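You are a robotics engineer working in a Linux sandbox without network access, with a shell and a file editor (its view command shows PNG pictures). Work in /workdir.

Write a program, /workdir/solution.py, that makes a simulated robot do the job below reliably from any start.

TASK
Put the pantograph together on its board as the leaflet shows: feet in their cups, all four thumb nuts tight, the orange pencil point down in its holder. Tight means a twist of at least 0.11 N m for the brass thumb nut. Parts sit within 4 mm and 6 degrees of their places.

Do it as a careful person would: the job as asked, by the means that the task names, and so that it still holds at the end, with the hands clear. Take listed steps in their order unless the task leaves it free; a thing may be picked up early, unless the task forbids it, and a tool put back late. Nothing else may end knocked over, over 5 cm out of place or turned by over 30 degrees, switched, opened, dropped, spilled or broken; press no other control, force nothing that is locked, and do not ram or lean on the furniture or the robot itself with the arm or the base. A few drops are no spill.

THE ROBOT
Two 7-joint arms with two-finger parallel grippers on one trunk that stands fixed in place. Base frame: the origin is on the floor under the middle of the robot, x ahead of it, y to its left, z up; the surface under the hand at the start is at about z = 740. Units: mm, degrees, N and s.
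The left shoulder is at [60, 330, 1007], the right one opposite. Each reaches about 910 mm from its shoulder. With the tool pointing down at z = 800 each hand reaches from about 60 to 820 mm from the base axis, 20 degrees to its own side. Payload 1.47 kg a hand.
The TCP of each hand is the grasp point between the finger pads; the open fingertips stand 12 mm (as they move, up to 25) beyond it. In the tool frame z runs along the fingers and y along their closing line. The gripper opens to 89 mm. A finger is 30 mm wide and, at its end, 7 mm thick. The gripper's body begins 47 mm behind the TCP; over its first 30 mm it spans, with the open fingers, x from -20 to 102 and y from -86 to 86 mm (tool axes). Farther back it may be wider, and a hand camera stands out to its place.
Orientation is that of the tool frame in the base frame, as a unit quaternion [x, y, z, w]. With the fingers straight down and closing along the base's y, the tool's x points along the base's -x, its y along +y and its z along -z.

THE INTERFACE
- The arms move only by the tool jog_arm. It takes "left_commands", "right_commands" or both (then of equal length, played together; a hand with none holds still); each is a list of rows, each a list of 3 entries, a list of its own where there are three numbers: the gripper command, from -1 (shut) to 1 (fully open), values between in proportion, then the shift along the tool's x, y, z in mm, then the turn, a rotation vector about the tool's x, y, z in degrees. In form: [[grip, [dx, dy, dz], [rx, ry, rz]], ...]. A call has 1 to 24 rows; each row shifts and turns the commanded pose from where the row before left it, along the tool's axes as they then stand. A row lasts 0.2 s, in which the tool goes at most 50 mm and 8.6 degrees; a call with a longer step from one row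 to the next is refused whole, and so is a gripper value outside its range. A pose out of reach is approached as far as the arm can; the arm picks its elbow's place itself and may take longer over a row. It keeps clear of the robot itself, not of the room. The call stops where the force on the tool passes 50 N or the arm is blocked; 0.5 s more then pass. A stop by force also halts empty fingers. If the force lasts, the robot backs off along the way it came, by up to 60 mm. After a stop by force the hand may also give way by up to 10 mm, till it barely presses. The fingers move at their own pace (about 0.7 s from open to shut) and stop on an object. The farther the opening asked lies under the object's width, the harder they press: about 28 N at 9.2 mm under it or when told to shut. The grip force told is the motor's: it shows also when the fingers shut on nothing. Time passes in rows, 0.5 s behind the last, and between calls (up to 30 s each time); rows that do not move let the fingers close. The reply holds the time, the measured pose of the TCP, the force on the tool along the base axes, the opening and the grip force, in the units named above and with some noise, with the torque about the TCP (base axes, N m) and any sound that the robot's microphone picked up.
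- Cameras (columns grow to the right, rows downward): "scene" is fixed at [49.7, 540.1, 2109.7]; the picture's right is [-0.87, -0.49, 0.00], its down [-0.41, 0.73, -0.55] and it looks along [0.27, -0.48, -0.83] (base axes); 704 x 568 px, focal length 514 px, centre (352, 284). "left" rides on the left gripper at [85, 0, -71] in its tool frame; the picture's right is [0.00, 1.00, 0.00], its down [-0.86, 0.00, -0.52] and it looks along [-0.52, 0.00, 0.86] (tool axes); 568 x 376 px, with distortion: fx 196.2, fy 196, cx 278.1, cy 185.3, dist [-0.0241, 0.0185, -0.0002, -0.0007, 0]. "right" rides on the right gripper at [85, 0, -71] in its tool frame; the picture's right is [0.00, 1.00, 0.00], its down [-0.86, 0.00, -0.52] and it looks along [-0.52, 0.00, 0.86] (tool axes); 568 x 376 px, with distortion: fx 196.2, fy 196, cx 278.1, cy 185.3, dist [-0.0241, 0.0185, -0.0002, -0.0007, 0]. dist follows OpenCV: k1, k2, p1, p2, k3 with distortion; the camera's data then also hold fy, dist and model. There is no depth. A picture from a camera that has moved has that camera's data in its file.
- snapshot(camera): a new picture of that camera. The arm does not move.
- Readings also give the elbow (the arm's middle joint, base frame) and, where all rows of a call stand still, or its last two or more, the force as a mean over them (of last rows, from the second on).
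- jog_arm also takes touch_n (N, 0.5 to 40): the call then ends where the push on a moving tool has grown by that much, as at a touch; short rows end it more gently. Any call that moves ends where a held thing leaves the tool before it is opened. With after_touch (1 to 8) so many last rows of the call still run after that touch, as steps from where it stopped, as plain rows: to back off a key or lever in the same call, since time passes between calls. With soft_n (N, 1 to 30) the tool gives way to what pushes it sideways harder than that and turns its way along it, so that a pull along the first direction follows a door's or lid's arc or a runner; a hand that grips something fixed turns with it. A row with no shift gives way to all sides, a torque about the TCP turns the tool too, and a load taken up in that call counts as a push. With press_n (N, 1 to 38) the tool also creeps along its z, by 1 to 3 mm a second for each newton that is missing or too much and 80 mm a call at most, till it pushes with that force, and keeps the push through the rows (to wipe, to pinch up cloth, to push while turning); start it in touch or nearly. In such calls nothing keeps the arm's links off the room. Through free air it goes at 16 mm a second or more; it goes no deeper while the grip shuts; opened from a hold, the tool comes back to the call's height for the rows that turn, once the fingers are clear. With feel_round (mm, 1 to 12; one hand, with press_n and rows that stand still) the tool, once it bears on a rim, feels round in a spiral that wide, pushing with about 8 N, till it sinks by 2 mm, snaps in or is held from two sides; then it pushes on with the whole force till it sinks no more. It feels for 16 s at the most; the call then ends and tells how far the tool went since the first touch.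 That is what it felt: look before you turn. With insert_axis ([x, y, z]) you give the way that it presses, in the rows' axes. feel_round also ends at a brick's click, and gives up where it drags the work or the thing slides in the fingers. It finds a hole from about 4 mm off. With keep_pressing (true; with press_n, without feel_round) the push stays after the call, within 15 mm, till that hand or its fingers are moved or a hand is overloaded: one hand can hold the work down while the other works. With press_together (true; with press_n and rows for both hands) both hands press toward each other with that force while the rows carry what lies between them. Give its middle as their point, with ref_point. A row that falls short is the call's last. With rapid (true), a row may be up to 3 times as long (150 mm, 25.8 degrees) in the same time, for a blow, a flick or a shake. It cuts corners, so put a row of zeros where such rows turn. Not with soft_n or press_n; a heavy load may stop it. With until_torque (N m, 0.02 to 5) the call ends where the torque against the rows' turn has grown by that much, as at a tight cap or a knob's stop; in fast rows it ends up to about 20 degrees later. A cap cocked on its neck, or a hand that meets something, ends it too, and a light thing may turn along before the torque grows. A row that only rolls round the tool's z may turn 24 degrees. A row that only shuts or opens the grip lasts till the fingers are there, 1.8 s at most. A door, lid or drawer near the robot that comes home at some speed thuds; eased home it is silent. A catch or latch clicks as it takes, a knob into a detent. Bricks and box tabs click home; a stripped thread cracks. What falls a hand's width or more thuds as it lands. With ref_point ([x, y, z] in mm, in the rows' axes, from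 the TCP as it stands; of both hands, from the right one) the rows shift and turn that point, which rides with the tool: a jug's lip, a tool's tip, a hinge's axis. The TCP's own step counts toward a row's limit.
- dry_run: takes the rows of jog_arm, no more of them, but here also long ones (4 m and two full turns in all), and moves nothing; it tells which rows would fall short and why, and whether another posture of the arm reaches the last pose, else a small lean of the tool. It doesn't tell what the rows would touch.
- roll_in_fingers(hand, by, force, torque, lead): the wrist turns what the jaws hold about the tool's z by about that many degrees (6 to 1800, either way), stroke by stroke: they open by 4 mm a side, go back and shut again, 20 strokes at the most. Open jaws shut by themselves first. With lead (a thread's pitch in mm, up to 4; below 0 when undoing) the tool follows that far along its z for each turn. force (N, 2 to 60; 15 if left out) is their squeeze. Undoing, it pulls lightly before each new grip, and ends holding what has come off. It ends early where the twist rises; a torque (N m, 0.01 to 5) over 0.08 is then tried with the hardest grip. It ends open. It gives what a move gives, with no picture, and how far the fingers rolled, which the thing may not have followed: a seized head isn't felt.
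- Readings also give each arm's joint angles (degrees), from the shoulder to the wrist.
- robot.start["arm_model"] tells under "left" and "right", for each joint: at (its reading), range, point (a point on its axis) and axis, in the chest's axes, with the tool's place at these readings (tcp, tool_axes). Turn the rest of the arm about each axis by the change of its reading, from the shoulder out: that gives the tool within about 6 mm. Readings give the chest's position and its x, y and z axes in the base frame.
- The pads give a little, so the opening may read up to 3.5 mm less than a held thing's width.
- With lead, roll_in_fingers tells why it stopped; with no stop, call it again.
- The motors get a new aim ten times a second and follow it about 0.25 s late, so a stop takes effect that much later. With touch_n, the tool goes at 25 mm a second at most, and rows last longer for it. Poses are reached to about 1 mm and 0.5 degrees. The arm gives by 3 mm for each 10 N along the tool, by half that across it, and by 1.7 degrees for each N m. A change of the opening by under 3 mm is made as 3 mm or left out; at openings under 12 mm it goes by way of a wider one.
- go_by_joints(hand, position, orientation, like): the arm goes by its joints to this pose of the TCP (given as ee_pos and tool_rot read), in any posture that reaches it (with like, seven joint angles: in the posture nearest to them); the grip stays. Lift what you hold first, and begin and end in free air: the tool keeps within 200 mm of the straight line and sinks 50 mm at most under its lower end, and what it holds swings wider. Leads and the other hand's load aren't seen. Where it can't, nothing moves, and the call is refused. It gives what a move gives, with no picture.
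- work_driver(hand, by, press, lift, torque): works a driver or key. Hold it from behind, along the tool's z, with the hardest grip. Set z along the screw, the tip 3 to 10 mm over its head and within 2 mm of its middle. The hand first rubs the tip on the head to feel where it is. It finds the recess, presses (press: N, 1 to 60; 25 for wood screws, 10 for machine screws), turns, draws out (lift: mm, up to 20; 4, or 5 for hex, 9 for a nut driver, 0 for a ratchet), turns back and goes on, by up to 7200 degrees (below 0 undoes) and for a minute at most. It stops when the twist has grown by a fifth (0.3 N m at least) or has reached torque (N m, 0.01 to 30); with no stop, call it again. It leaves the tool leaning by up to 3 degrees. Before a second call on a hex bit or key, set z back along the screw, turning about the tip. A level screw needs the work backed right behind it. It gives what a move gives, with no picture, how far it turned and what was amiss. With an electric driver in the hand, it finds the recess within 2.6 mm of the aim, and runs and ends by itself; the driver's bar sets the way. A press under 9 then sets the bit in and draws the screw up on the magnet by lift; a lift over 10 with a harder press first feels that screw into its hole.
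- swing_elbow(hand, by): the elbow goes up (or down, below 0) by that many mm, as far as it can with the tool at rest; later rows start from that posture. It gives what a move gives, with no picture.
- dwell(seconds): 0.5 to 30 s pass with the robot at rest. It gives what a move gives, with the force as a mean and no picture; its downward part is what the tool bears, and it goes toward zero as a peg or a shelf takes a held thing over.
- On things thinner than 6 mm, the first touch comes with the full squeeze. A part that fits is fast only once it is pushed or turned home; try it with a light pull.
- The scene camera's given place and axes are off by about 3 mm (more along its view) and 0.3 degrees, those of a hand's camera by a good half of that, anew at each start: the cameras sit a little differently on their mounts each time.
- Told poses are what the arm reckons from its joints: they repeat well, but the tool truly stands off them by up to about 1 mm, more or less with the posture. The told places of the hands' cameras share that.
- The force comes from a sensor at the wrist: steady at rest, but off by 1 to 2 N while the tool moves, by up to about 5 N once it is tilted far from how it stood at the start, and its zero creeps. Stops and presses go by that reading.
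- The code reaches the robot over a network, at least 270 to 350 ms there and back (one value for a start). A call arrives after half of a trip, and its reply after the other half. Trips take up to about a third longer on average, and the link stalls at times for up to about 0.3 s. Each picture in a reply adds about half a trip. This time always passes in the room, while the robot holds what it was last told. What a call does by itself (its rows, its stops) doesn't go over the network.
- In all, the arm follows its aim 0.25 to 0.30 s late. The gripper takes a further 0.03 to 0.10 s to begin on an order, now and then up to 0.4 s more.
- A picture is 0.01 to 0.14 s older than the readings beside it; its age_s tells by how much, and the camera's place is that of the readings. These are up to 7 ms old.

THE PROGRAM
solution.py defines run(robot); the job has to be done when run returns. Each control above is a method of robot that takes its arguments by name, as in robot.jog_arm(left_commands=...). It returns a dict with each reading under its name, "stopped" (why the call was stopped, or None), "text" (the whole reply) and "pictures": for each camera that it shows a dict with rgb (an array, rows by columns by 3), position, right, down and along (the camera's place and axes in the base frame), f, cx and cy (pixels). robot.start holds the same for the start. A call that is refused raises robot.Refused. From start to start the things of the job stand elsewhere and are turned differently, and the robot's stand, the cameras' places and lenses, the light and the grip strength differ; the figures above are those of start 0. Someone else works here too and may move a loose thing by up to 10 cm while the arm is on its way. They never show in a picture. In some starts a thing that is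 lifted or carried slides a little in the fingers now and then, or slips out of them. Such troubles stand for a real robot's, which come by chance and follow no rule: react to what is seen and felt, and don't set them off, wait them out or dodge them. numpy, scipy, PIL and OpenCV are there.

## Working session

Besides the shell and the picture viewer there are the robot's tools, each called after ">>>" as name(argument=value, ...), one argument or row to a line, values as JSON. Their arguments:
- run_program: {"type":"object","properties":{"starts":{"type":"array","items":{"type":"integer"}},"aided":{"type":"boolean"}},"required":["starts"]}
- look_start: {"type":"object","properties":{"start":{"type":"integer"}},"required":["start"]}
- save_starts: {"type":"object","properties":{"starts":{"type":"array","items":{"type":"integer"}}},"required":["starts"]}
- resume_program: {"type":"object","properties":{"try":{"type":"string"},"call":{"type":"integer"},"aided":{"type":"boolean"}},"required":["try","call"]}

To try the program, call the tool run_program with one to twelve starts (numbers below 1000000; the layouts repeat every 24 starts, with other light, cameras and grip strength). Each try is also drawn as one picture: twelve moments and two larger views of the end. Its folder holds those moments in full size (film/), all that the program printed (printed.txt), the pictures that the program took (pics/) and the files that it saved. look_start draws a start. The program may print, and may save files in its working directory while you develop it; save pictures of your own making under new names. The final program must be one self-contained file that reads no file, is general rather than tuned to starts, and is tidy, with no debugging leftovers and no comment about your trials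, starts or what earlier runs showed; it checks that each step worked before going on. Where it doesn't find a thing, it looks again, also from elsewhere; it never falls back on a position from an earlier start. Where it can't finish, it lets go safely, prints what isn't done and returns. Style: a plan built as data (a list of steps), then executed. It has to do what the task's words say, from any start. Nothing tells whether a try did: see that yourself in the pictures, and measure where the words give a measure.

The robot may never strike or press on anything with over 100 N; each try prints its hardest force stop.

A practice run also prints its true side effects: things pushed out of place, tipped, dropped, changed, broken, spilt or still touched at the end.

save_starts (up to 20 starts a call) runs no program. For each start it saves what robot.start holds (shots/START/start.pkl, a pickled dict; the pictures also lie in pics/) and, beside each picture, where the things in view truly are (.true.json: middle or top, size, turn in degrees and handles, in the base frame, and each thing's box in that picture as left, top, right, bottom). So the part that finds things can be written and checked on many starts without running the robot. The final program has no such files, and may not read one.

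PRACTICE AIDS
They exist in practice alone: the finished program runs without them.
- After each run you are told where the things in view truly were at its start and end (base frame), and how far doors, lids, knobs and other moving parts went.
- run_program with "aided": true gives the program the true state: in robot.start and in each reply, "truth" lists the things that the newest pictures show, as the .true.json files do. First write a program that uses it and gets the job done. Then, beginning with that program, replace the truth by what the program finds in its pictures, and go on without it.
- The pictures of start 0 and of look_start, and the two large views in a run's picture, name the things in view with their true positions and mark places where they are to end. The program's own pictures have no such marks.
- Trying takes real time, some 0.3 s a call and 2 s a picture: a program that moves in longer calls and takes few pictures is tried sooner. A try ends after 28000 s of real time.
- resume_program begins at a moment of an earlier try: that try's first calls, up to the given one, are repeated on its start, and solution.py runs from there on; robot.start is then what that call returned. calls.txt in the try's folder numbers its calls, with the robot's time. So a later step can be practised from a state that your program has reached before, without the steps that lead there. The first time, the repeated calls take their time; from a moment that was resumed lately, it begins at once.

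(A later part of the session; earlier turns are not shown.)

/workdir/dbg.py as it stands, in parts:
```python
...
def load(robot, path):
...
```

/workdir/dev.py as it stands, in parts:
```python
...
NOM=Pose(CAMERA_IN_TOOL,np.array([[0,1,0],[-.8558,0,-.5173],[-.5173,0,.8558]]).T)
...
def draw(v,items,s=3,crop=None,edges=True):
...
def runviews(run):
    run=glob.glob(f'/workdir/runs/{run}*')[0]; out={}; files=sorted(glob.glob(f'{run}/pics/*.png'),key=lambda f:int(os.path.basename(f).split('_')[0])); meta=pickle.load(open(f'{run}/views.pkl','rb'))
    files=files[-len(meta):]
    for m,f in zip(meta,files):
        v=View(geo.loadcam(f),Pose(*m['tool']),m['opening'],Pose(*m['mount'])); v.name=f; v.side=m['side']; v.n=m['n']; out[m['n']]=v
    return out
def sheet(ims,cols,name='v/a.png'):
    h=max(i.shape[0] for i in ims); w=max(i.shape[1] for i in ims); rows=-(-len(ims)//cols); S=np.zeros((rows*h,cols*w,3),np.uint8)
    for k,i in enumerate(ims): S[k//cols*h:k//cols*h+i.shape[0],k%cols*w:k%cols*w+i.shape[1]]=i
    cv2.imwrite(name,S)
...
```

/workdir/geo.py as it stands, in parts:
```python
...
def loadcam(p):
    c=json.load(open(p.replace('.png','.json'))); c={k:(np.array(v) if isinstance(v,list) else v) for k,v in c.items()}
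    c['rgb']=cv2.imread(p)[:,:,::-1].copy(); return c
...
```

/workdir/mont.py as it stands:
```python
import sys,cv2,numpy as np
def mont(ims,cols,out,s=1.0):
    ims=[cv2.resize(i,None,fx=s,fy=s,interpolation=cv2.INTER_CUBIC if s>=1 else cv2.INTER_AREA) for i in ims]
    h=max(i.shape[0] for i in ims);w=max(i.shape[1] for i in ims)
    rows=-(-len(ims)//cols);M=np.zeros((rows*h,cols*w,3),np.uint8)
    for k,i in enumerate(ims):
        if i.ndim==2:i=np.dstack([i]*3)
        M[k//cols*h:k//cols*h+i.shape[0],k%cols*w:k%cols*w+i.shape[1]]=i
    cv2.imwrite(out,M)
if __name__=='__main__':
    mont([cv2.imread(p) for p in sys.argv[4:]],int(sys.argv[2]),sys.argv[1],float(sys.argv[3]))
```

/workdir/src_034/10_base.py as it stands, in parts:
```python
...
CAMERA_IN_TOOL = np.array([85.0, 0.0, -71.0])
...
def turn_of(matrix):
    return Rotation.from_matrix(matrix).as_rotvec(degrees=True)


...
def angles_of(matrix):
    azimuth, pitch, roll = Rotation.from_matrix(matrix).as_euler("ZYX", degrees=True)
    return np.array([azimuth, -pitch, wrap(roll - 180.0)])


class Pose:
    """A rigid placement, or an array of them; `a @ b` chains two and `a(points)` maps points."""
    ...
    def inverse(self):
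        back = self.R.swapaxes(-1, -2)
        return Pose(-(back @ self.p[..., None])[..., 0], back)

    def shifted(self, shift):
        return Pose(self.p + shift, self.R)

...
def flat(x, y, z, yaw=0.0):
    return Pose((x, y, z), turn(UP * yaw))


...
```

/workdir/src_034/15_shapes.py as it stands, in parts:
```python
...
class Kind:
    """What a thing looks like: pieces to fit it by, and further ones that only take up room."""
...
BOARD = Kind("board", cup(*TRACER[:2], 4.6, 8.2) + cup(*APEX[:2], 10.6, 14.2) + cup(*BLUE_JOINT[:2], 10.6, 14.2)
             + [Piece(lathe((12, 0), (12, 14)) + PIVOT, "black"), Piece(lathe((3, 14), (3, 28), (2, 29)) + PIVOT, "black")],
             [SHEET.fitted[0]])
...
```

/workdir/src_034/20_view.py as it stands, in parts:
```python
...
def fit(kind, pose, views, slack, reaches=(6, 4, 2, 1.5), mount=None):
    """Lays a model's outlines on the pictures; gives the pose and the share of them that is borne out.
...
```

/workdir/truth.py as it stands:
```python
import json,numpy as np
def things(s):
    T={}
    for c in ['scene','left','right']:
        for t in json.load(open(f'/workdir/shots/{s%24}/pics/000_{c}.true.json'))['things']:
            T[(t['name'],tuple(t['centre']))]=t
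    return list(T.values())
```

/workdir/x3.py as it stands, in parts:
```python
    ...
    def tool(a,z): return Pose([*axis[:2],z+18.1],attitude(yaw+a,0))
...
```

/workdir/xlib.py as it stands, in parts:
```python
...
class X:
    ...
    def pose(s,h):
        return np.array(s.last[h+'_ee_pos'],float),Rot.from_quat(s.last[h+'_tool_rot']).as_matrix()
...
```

View /workdir/v/a.png

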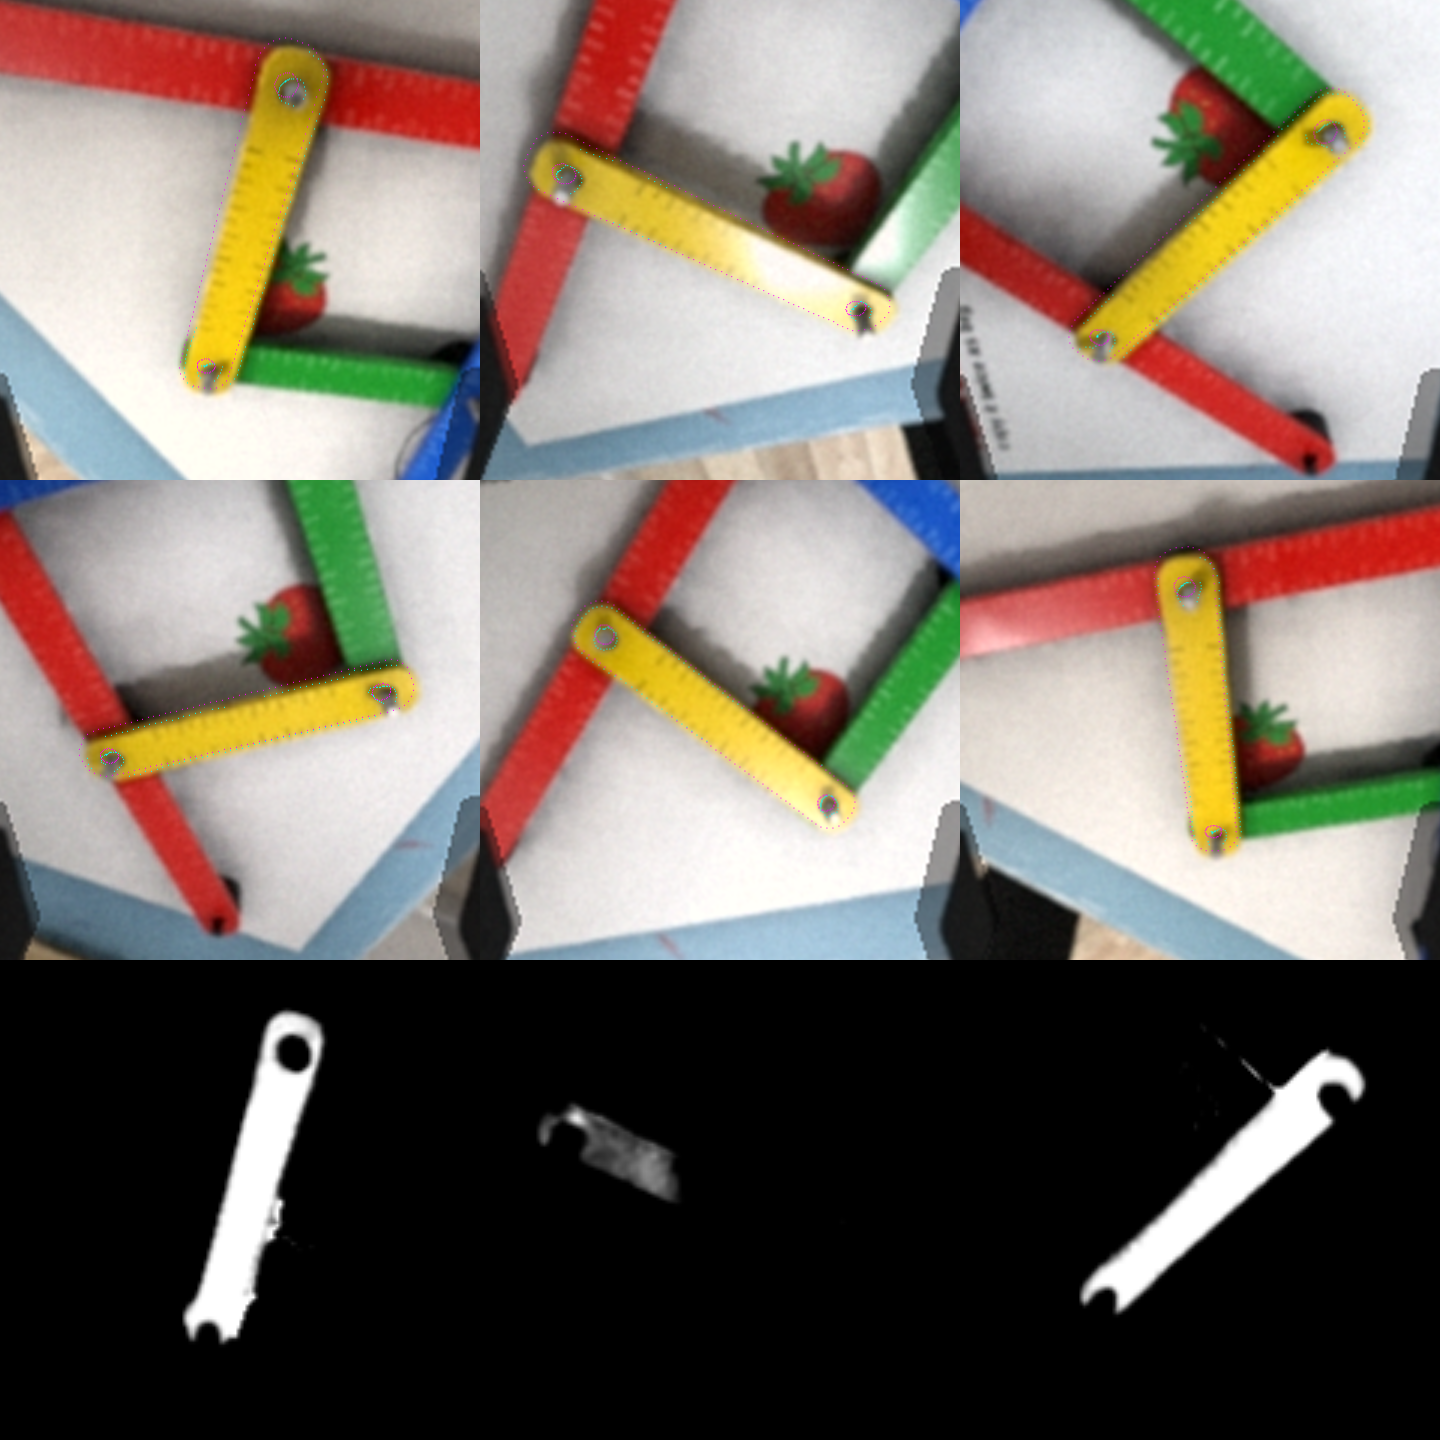

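```bash
cd /workdir && grep -E "fit (survey|board_shift|sighted)" runs/034_start31/log.txt | cut -c1-210 | head -24; cat > t23.py <<'E'
from dev import *
import sys
for run in sorted(glob.glob('runs/03[4]_start*')+glob.glob('runs/027_start*')):
    st=pickle.load(open(run+'/s0.pkl','rb'))
    print(run[5:],*[(s[0],np.round(m[0],1),turn_of(m[1]).round(2)) for s,m in st['mounts'].items()], [l.split(' s ')[1][:4] for l in open(run+'/log.txt') if 'fit survey' in l])
E
python3 t23.py | sed 's/array//g'
```

```text
[89s c40 p13]   fit survey board (7 8 9 10 11 12) s 0.91 <[664.  118.6 752. ] y-87.3 t0.0> d [-1.04 -0.8  -0.03] [ 0.    0.   -0.08]
[117s c50 p16]   fit survey board (3 4 5 6 14 15) s 0.65 <[662.3 119.5 752. ] y-87.4 t0.0> d [-0.92 -1.75  0.02] [ 0.    0.   -0.01]
[206s c79 p23]   fit sighted board (22 23) s 0.82 <[661.9 118.3 750.9] y-87.3 t0.0> d [ 1.11 -0.42 -1.09] [0.   0.   0.04]
[266s c101 p27]   fit board_shift pantograph (25 26 27) s 0.56 <[661.3 115.7 751.3] y-87.7 t0.0> d [ 3.71 -1.16 -0.7 ] [ 0.    0.   -0.31]
[266s c101 p27]   fit sighted board (25 26 27) s 0.59 <[663.3 118.9 754.3] y-87.6 t0.0> d [-3.16  2.16  2.34] [0.   0.   0.07]
[436s c163 p40]   fit sighted board (39 40) s 0.88 <[662.4 118.3 751.7] y-87.4 t0.0> d [-2.56  1.22 -0.25] [0.   0.   0.27]
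[578s c205 p46]   fit board_shift pantograph (44 45 46) s 0.63 <[662.5 118.6 753.2] y-87.5 t0.0> d [-2.88  1.38  1.25] [0.   0.   0.12]
[578s c205 p46]   fit sighted board (44 45 46) s 0.57 <[662.  117.3 752.1] y-87.6 t0.0> d [ 1.29 -0.63  0.14] [ 0.   0.  -0.1]
[596s c214 p49]   fit board_shift pantograph (47 48 49) s 0.66 <[661.5 119.5 753.2] y-87.7 t0.0> d [-0.95 -1.    1.16] [ 0.    0.   -0.13]
[596s c214 p49]   fit sighted board (47 48 49) s 0.67 <[661.5 118.9 753.1] y-87.8 t0.0> d [ 0.59 -0.    1.09] [ 0.   0.  -0.1]
[675s c244 p56]   fit sighted red bar (55 56) s 0.87 <[678.5 211.  768.9] y-39.3 t0.0> d [ 1.76  1.72 -0.08] [0.   0.   0.31]
[675s c244 p56]   fit sighted green bar (55 56) s 0.51 <[642.6  98.1 768.6] y-39.6 t0.0> d [ 0.13  0.01 -0.35] [ 0.    0.   -0.08]
[751s c268 p60]   fit board_shift pantograph (58 59 60) s 0.69 <[663.9 119.7 752.3] y-87.3 t0.0> d [-0.08  2.37  0.29] [0.   0.   0.34]
[751s c268 p60]   fit sighted board (58 59 60) s 0.76 <[663.8 118.7 752.2] y-87.3 t0.0> d [ 1.05 -0.11  0.19] [0.   0.   0.04]
[769s c277 p63]   fit board_shift pantograph (61 62 63) s 0.75 <[663.9 119.5 753.2] y-87.4 t0.0> d [0.2  0.02 1.19] [ 0.    0.   -0.05]
[769s c277 p63]   fit sighted board (61 62 63) s 0.20 <[663.8 119.5 751.9] y-87.4 t0.0> d [ 0.22 -0.1  -0.12] [ 0.    0.   -0.01]
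[842s c307 p70]   fit sighted red bar (69 70) s 0.88 <[678.7 210.8 768.8] y-39.2 t0.0> d [ 0.73  0.32 -0.15] [0.   0.   0.04]
[843s c307 p70]   fit sighted green bar (69 70) s 0.72 <[643.8  97.7 768.8] y-39.2 t0.0> d [-0.6  -1.19 -0.15] [0.   0.   0.06]
[915s c329 p74]   fit board_shift pantograph (72 73 74) s 0.60 <[662.8 118.7 754.5] y-87.6 t0.0> d [ 0.96 -1.13  2.53] [ 0.    0.   -0.22]
[915s c329 p74]   fit sighted board (72 73 74) s 0.53 <[662.4 117.9 753.1] y-87.7 t0.0> d [ 0.76 -0.39  1.09] [ 0.    0.   -0.12]
[935s c338 p77]   fit board_shift pantograph (75 76 77) s 0.65 <[661.7 119.8 754.2] y-87.6 t0.0> d [-1.15 -1.06  2.25] [ 0.    0.   -0.03]
[935s c338 p77]   fit sighted board (75 76 77) s 0.62 <[661.  118.9 752.7] y-87.7 t0.0> d [ 0.84 -0.74  0.69] [ 0.    0.   -0.14]
[1043s c389 p89]   fit board_shift pantograph (82 83 84 85 86 87) s 0.65 <[663.  120.2 752.2] y-87.1 t0.0> d [-0.37  1.33  0.2 ] [0.   0.   0.47]
[1292s c492 p109]   fit board_shift pantograph (102 103 104 105 106 107) s 0.63 <[662.  121.3 752. ] y-87.1 t0.0> d [-1.46  0.39 -0.04] [0.   0.   0.48]
027_start10 ('l', ([ 0.5, -0.1, -1.6]), ([ 0.01,  0.  , -0.12])) ('r', ([0.5, 1.6, 1.6]), ([-0.18,  0.17, -0.09])) ['0.90', '0.92']
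027_start12 ('l', ([1.9, 1.4, 0.5]), ([ 0.02, -0.1 , -0.01])) ('r', ([ 0.8,  0.6, -2.5]), ([ 0.18,  0.13, -0.12])) ['0.92', '0.93']
027_start13 ('l', ([ 0.9, -0. , -2.6]), ([-0.09, -0.04,  0.06])) ('r', ([-0. , -0.8, -4.5]), ([-0.05, -0.18,  0.23])) ['0.89', '0.92']
027_start16 ('l', ([0.7, 0.2, 0. ]), ([-0.22, -0.24,  0.08])) ('r', ([-0. ,  1.2,  2.6]), ([ 0.  , -0.02, -0.02])) ['0.93', '0.91']
027_start19 ('l', ([ 2.1, -0.2,  1.6]), ([-0.03,  0.07, -0.03])) ('r', ([-1.7,  1. ,  2.6]), ([ 0.35,  0.15, -0.26])) ['0.92', '0.79']
027_start2 ('l', ([1.2, 0.8, 1.3]), ([-0.12,  0.17,  0.1 ])) ('r', ([ 0.2, -0.7, -0.2]), ([-0.09,  0.16, -0.08])) ['0.92', '0.92']
027_start21 ('l', ([1. , 1.3, 3.5]), ([-0.  , -0.24,  0.16])) ('r', ([-1.5, -0.6,  1.1]), ([0.02, 0.11, 0.02])) ['0.88', '0.93']
027_start22 ('l', ([2.1, 1.2, 0.2]), ([ 0.08, -0.04,  0.01])) ('r', ([-0.9,  0.5,  2.6]), ([-0.32,  0.07, -0.11])) ['0.93', '0.84']
027_start6 ('l', ([0.7, 0. , 0.5]), ([0.07, 0.04, 0.16])) ('r', ([ 0.9, -2.4,  3.1]), ([-0.18,  0.06,  0.04])) ['0.92', '0.91']
027_start9 ('l', ([1.5, 0.1, 1.5]), ([-0.13,  0.06, -0.14])) ('r', ([-1.9,  0.9,  2.1]), ([ 0.01,  0.03, -0.13])) ['0.92', '0.94']
034_start15 ('l', ([0.5, 2.1, 0.8]), ([0.07, 0.21, 0.12])) ('r', ([ 1.6,  0.8, -0.5]), ([-0.1 ,  0.1 ,  0.19])) ['0.92', '0.86']
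034_start17 ('l', ([-0.7,  0.1, -1.2]), ([ 0.07,  0.  , -0.21])) ('r', ([ 0.5, -0.7,  0.2]), ([-0.18, -0.06,  0.09])) ['0.90', '0.93']
034_start20 ('l', ([ 1.2,  0.8, -1.1]), ([ 0.16, -0.09,  0.25])) ('r', ([0.4, 0.7, 0.1]), ([-0.09, -0.15,  0.12])) ['0.92', '0.92']
034_start25 ('l', ([0.7, 0.9, 0.8]), ([ 0.09, -0.01,  0.  ])) ('r', ([ 1.2, -2. , -3.7]), ([ 0.01,  0.22, -0.16])) ['0.90', '0.93']
034_start31 ('l', ([ 3.2,  0.4, -1.9]), ([-0.76, -0.43,  0.33])) ('r', ([-1.2,  0.3, -1.5]), ([-0.11,  0.14,  0.03])) ['0.91', '0.65']
034_start35 ('l', ([-0. ,  0.9,  1.2]), ([ 0.18, -0.31, -0.13])) ('r', ([ 2. , -0.4,  0. ]), ([ 0.12, -0.01, -0.15])) ['0.90', '0.91']
034_start36 ('l', ([ 0.7,  1.8, -3. ]), ([ 0.02, -0.16, -0.05])) ('r', ([0.1, 0.5, 0.8]), ([0.05, 0.1 , 0.01])) ['0.91', '0.92']
034_start38 ('l', ([0.9, 0.1, 3.8]), ([ 0.23, -0.13, -0.03])) ('r', ([ 0.5, -0.4, -2.1]), ([-0.01,  0.14, -0.16])) ['0.92', '0.92']
034_start47 ('l', ([ 0. ,  0.6, -1.3]), ([-0.08, -0.  ,  0.04])) ('r', ([-0.8, -0.2, -2.8]), ([-0.03,  0.15, -0.23])) ['0.90', '0.94']
034_start51 ('l', ([1.5, 1.1, 1.1]), ([-0.16, -0.18,  0.1 ])) ('r', ([ 0.7, -0.8,  1.2]), ([-0.07,  0.08, -0.07])) ['0.91', '0.87']
034_start53 ('l', ([0.2, 0.2, 1.9]), ([ 0.02, -0.13, -0.25])) ('r', ([ 1.5, -0.6,  5.8]), ([-0.11, -0.06, -0.1 ])) ['0.91', '0.94']
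034_start54 ('l', ([ 0.4,  0.1, -0.5]), ([-0.16, -0.05, -0.17])) ('r', ([ 0.7, -0.2,  2.2]), ([-0.03,  0.16,  0.02])) ['0.94', '0.92']
```

```bash
cd /workdir && cat > t24.py <<'E'
from dev import *
V=runviews('034_start31'); B=flat(664.0,118.6,752,-87.3)
own=[V[n] for n in (3,4,5,6,14,15,16)]
st=pickle.load(open('runs/034_start31/s0.pkl','rb')); M=Pose(*st['mounts']['left']); B2=Pose(*st['board'])
for v in own:
    print(v.n, round(fit(BOARD,B,[v],(3,3,0,0,0,0),(4,2,1.5))[1],2), fit(BOARD,B,[v],(3,3,0,0,0,0),(4,2,1.5))[0].p-B.p)
for v in own: v.pose=v.pose@M
ims=[draw(v,[(BOARD,B2)],2) for v in own[2:]]
sheet([cv2.resize(i,None,fx=.7,fy=.7) for i in ims],2)
E
python3 t24.py
```

```text
3 0.8 [ 5.82 -1.14  0.  ]
4 0.84 [4.66 2.81 0.  ]
5 0.64 [3.01 2.48 0.  ]
6 0.73 [1.58 3.25 0.  ]
14 0.68 [-0.85  1.13  0.  ]
15 0.77 [2.3  1.53 0.  ]
16 0.7 [-0.34 -1.75  0.  ]
```

View /workdir/v/a.png

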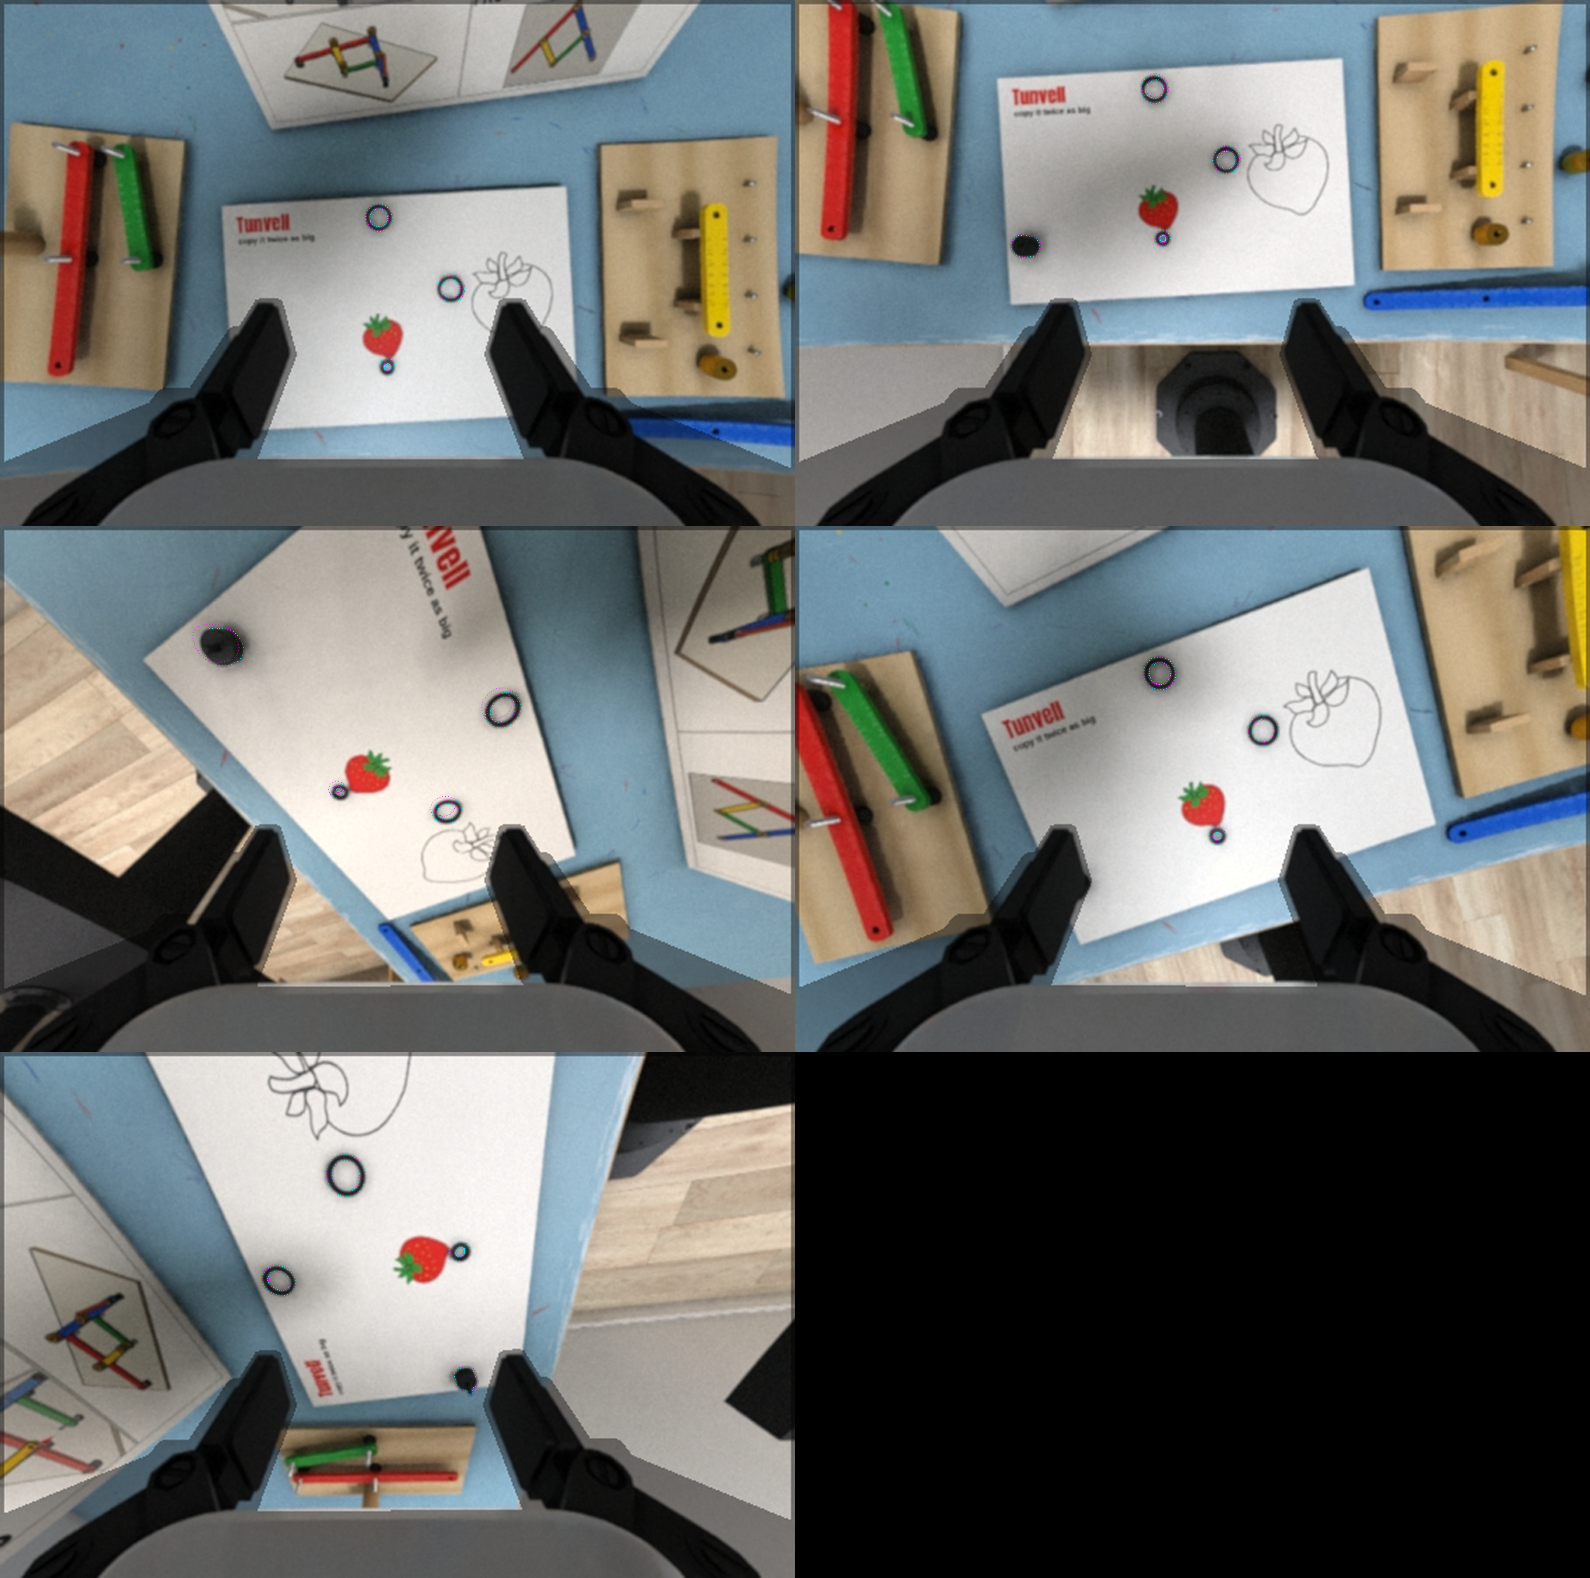

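```bash
cd /workdir && cat > t24.py <<'E'
from dev import *
import sys
MS=(2, 2, 3, 0.25, 0.25, 0.25); BS=(3, 3, 0.3, 0, 0, 1)
OUT=Kind('o',[p for p in BOARD.fitted if not p.hole])
def fresh(run,side):
    V=runviews(run); ns=(3,4,5,6,14,15,16) if side=='left' else (7,8,9,10,11,12,13)
    return [V[n] for n in ns]
def A(B,own): return fit(BOARD,B,own,BS,(6,4,3,2,1.5),MS)
def chain(stages):
    def f(B,own):
        M=Pose()
        for kind,reaches in stages:
            B,s,m=fit(kind,B,own,BS,reaches,MS); M=M@m
        return B,s,M
    return f
ways=dict(A=A, long=chain([(BOARD,(8,8,6,6,4,4,3,2,1.5))]), outer=chain([(OUT,(8,8,6,4)),(BOARD,(4,3,2,1.5))]), twice=chain([(BOARD,(6,4,3)),(BOARD,(6,4,3,2,1.5))]))
for run in sys.argv[1:]:
    st=pickle.load(open(f'runs/{run}/s0.pkl','rb')); B=Pose(*st['board']).shifted([1.0,-1,0])
    for side in ('left','right'):
        for k,w in ways.items():
            own=fresh(run,side); b,s,m=w(B,own)
            per=[fit(BOARD,b,[v],(0.01,0,0,0,0,0),(1.5,))[1] for v in own]
            print(run,side,k,round(s,2),b.p,m.p.round(1),turn_of(m.R),np.array(per))
E
python3 t24.py 034_start31 027_start19
```

```text
034_start31 left A 0.65 [662.24 119.45 752.02] [ 3.3  0.4 -1.9] [-0.76 -0.43  0.34] [0.59 0.68 0.69 0.73 0.16 0.87 0.93]
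034_start31 left long 0.65 [662.23 119.46 752.02] [ 3.3  0.4 -1.9] [-0.76 -0.44  0.34] [0.6  0.67 0.69 0.73 0.16 0.87 0.93]
034_start31 left outer 0.66 [662.04 119.28 752.21] [ 3.7 -0.4 -2.2] [-0.95 -0.49  0.34] [0.67 0.65 0.69 0.71 0.16 0.86 0.92]
034_start31 left twice 0.66 [662.01 119.28 752.22] [ 3.7 -0.5 -2.3] [-0.98 -0.49  0.33] [0.68 0.65 0.69 0.71 0.16 0.86 0.92]
034_start31 right A 0.91 [664.03 118.62 751.97] [-1.2  0.3 -1.5] [-0.12  0.14  0.03] [0.91 0.9  0.81 0.   0.92 0.92 0.93]
034_start31 right long 0.91 [664.03 118.62 751.97] [-1.2  0.3 -1.5] [-0.11  0.14  0.03] [0.91 0.9  0.81 0.   0.92 0.92 0.93]
034_start31 right outer 0.91 [664.05 118.61 751.93] [-1.3  0.2 -1.5] [-0.13  0.16  0.04] [0.91 0.9  0.8  0.   0.92 0.92 0.93]
034_start31 right twice 0.91 [664.05 118.61 751.93] [-1.3  0.2 -1.5] [-0.13  0.16  0.04] [0.91 0.9  0.8  0.   0.92 0.92 0.93]
027_start19 left A 0.79 [687.04 -31.53 751.98] [ 2.1 -0.2  1.6] [-0.03  0.07 -0.03] [0.83 0.82 0.74 0.78 0.73 0.79 0.87]
027_start19 left long 0.79 [687.04 -31.53 751.98] [ 2.1 -0.2  1.6] [-0.03  0.07 -0.03] [0.83 0.82 0.73 0.78 0.73 0.8  0.87]
027_start19 left outer 0.79 [687.02 -31.52 752.03] [ 2.1 -0.1  1.5] [-0.02  0.06 -0.03] [0.83 0.82 0.73 0.78 0.73 0.79 0.87]
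027_start19 left twice 0.79 [687.03 -31.53 751.98] [ 2.1 -0.1  1.5] [-0.03  0.06 -0.03] [0.83 0.82 0.73 0.78 0.73 0.8  0.87]
027_start19 right A 0.92 [686.71 -32.44 751.94] [-1.7  1.   2.6] [ 0.35  0.15 -0.26] [0.95 0.94 0.86 0.88 0.94 0.94 0.93]
027_start19 right long 0.92 [686.71 -32.44 751.94] [-1.7  1.   2.6] [ 0.35  0.15 -0.26] [0.95 0.94 0.86 0.88 0.94 0.94 0.93]
027_start19 right outer 0.92 [686.71 -32.45 751.92] [-1.8  1.3  2.6] [ 0.4   0.17 -0.27] [0.95 0.94 0.87 0.88 0.94 0.94 0.92]
027_start19 right twice 0.92 [686.71 -32.45 751.93] [-1.8  1.3  2.6] [ 0.41  0.17 -0.27] [0.95 0.94 0.87 0.88 0.94 0.94 0.92]
```

```bash
cd /workdir && cat > t25.py <<'E'
from dev import *
for run in ('034_start31','034_start36'):
    V=runviews(run)
    for n in (3,4,5,6,14,15,16,72,73,74,7,11,12):
        v=V[n]; c=geo.loadcam(v.name)
        loc=v.tool.inverse()(np.array(c['position'],float))
        A=np.array([c['right'],c['down'],c['along']]).T
        print(run[-2:],n,v.side,'base d',np.array(c['position'])-v.tool(CAMERA_IN_TOOL),'rot',turn_of(v.tool.R.T@A@NOM.R.T),c.get('age_s'),angles_of(v.tool.R).round(), c['f'],c['cx'],c['cy'])
        if run[-2:]=='36' and n==14: break
E
python3 t25.py; grep -E "^(3[89]|4[0-9]|50) l" runs/034_start31/joints.txt | cut -c1-150
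```

```text
31 3 left base d [ 1.1  -0.13  1.13] rot [ 0.08  0.06 -0.08] 0.042 [ 0. 31. -0.] 196.2 278.1 185.3
31 4 left base d [ 1.1  -0.22  0.66] rot [0.09 0.05 0.08] 0.03 [-0. 31.  0.] 196.2 278.1 185.3
31 5 left base d [ 0.94 -0.51  0.89] rot [0.05 0.05 0.04] 0.016 [-0. 31.  0.] 196.2 278.1 185.3
31 6 left base d [ 1.24 -0.34  0.89] rot [0.03 0.03 0.03] 0.047 [-0. 31.  0.] 196.2 278.1 185.3
31 14 left base d [ 1.11 -0.27  0.97] rot [0.   0.09 0.03] 0.029 [63.  0.  0.] 196.2 278.1 185.3
31 15 left base d [ 1.14 -0.38  0.75] rot [ 0.07  0.07 -0.07] 0.029 [-17.  25.   0.] 196.2 278.1 185.3
31 16 left base d [ 0.94 -0.17  0.7 ] rot [-0.03 -0.04  0.02] 0.039 [-97.  -0.  -0.] 196.2 278.1 185.3
31 72 left base d [ 0.74 -0.33  0.76] rot [-0.05  0.1  -0.06] 0.024 [60. -0.  0.] 196.2 278.1 185.3
31 73 left base d [ 1.   -0.09  0.84] rot [ 0.08  0.07 -0.02] 0.034 [-15.  -0.  -0.] 196.2 278.1 185.3
31 74 left base d [ 1.16 -0.1   0.56] rot [-0.   -0.13 -0.11] 0.04 [-90.   0.  -0.] 196.2 278.1 185.3
31 7 right base d [ 0.54  0.27 -0.31] rot [0.05 0.11 0.04] 0.037 [ 0. 31. -0.] 196.2 278.1 185.3
31 11 right base d [ 0.01  0.23 -0.48] rot [-0.07  0.03  0.01] 0.029 [119.   2. -15.] 196.2 278.1 185.3
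31 12 right base d [ 0.17  0.34 -0.23] rot [-0.01  0.09 -0.04] 0.037 [38. 25. -0.] 196.2 278.1 185.3
36 3 left base d [-0.2   0.41  0.6 ] rot [0.08 0.02 0.01] 0.041 [-0. 31.  0.] 196.2 278.1 185.3
36 4 left base d [0.1  0.68 0.5 ] rot [-0.03 -0.06  0.01] 0.034 [-0. 31.  0.] 196.2 278.1 185.3
36 5 left base d [-0.26  0.7   0.59] rot [ 0.08  0.04 -0.05] 0.031 [ 0. 31.  0.] 196.2 278.1 185.3
36 6 left base d [-0.26  0.78  0.69] rot [-0.04  0.06 -0.05] 0.026 [-0. 31.  0.] 196.2 278.1 185.3
36 14 left base d [-0.12  0.92  0.12] rot [ 0.03 -0.1  -0.02] 0.026 [58.  0.  0.] 196.2 278.1 185.3
42 l [671. 163. 907.] [63.  0.  0.] J [ 30.  37. -21.  78.  13.  68.  71.] E [ 255.  239. 1212.] P [576.   0.  67. -79.] w 88.8 F [ 0.  -0.2  0.2] [0.
43 l [670. 163. 907.] [63.  0.  0.] J [ 30.  37. -21.  78.  13.  68.  71.] E [ 255.  239. 1213.] P [576.   0.  67. -79.] w 88.8 F [-0.2 -0.2  0.1] [ 0
45 l [642. 155. 913.] [-17.  25.   0.] J [ 23.  15.  -6. 117.   4.  23.  -3.] E [ 180.  285. 1276.] P [446.   0.  23.  -0.] w 88.8 F [-0.1 -0.2  0.1] 
46 l [642. 156. 913.] [-17.  25.   0.] J [ 23.  15.  -6. 117.   4.  23.  -2.] E [ 180.  285. 1276.] P [445.   0.  23.  -0.] w 88.8 F [-0.2 -0.2 -0.2] 
48 l [662. 132. 907.] [-97.  -0.   0.] J [ 14.  35.   6.  78.  -4.  67. -77.] E [ 264.  273. 1216.] P [577.  -0.  67.  79.] w 88.8 F [-0.3 -0.1  0.3] 
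49 l [662. 132. 907.] [-97.  -0.  -0.] J [ 14.  35.   6.  78.  -4.  67. -76.] E [ 264.  273. 1216.] P [577.  -0.  67.  78.] w 88.8 F [-0.2  0.   0.1] 
```

```bash
cd /workdir; ls; wc -l src/*.py
```

```text
__pycache__
build.sh
dbg.py
dev.py
ds.py
e1.py
e2.py
e3.py
e4.py
e5.py
e6.py
e_tmp.py
ed.py
geo.py
lg.sh
mont.py
pics
plan.sh
runs
shots
solution.py
src
src_026
src_027
src_034
st.py
st.sh
start0
t1.py
t10.py
t11.py
t12.py
t13.py
t14.py
t15.py
t16.py
t17.py
t18.py
t19.py
t2.py
t20.py
t21.py
t22.py
t23.py
t24.py
t25.py
t3.py
t4.py
t5.py
t6.py
t7.py
t8.py
t9.py
truth.py
v
x1.py
x10.py
x2.py
x3.py
x4.py
x9.py
xlib.py
  165 src/10_base.py
  136 src/15_shapes.py
  227 src/20_view.py
  198 src/30_find.py
  241 src/35_plan.py
  186 src/40_arm.py
  379 src/50_bench.py
   75 src/60_bars.py
  171 src/70_nuts.py
   32 src/80_pencil.py
   61 src/90_plan.py
 1871 total
```

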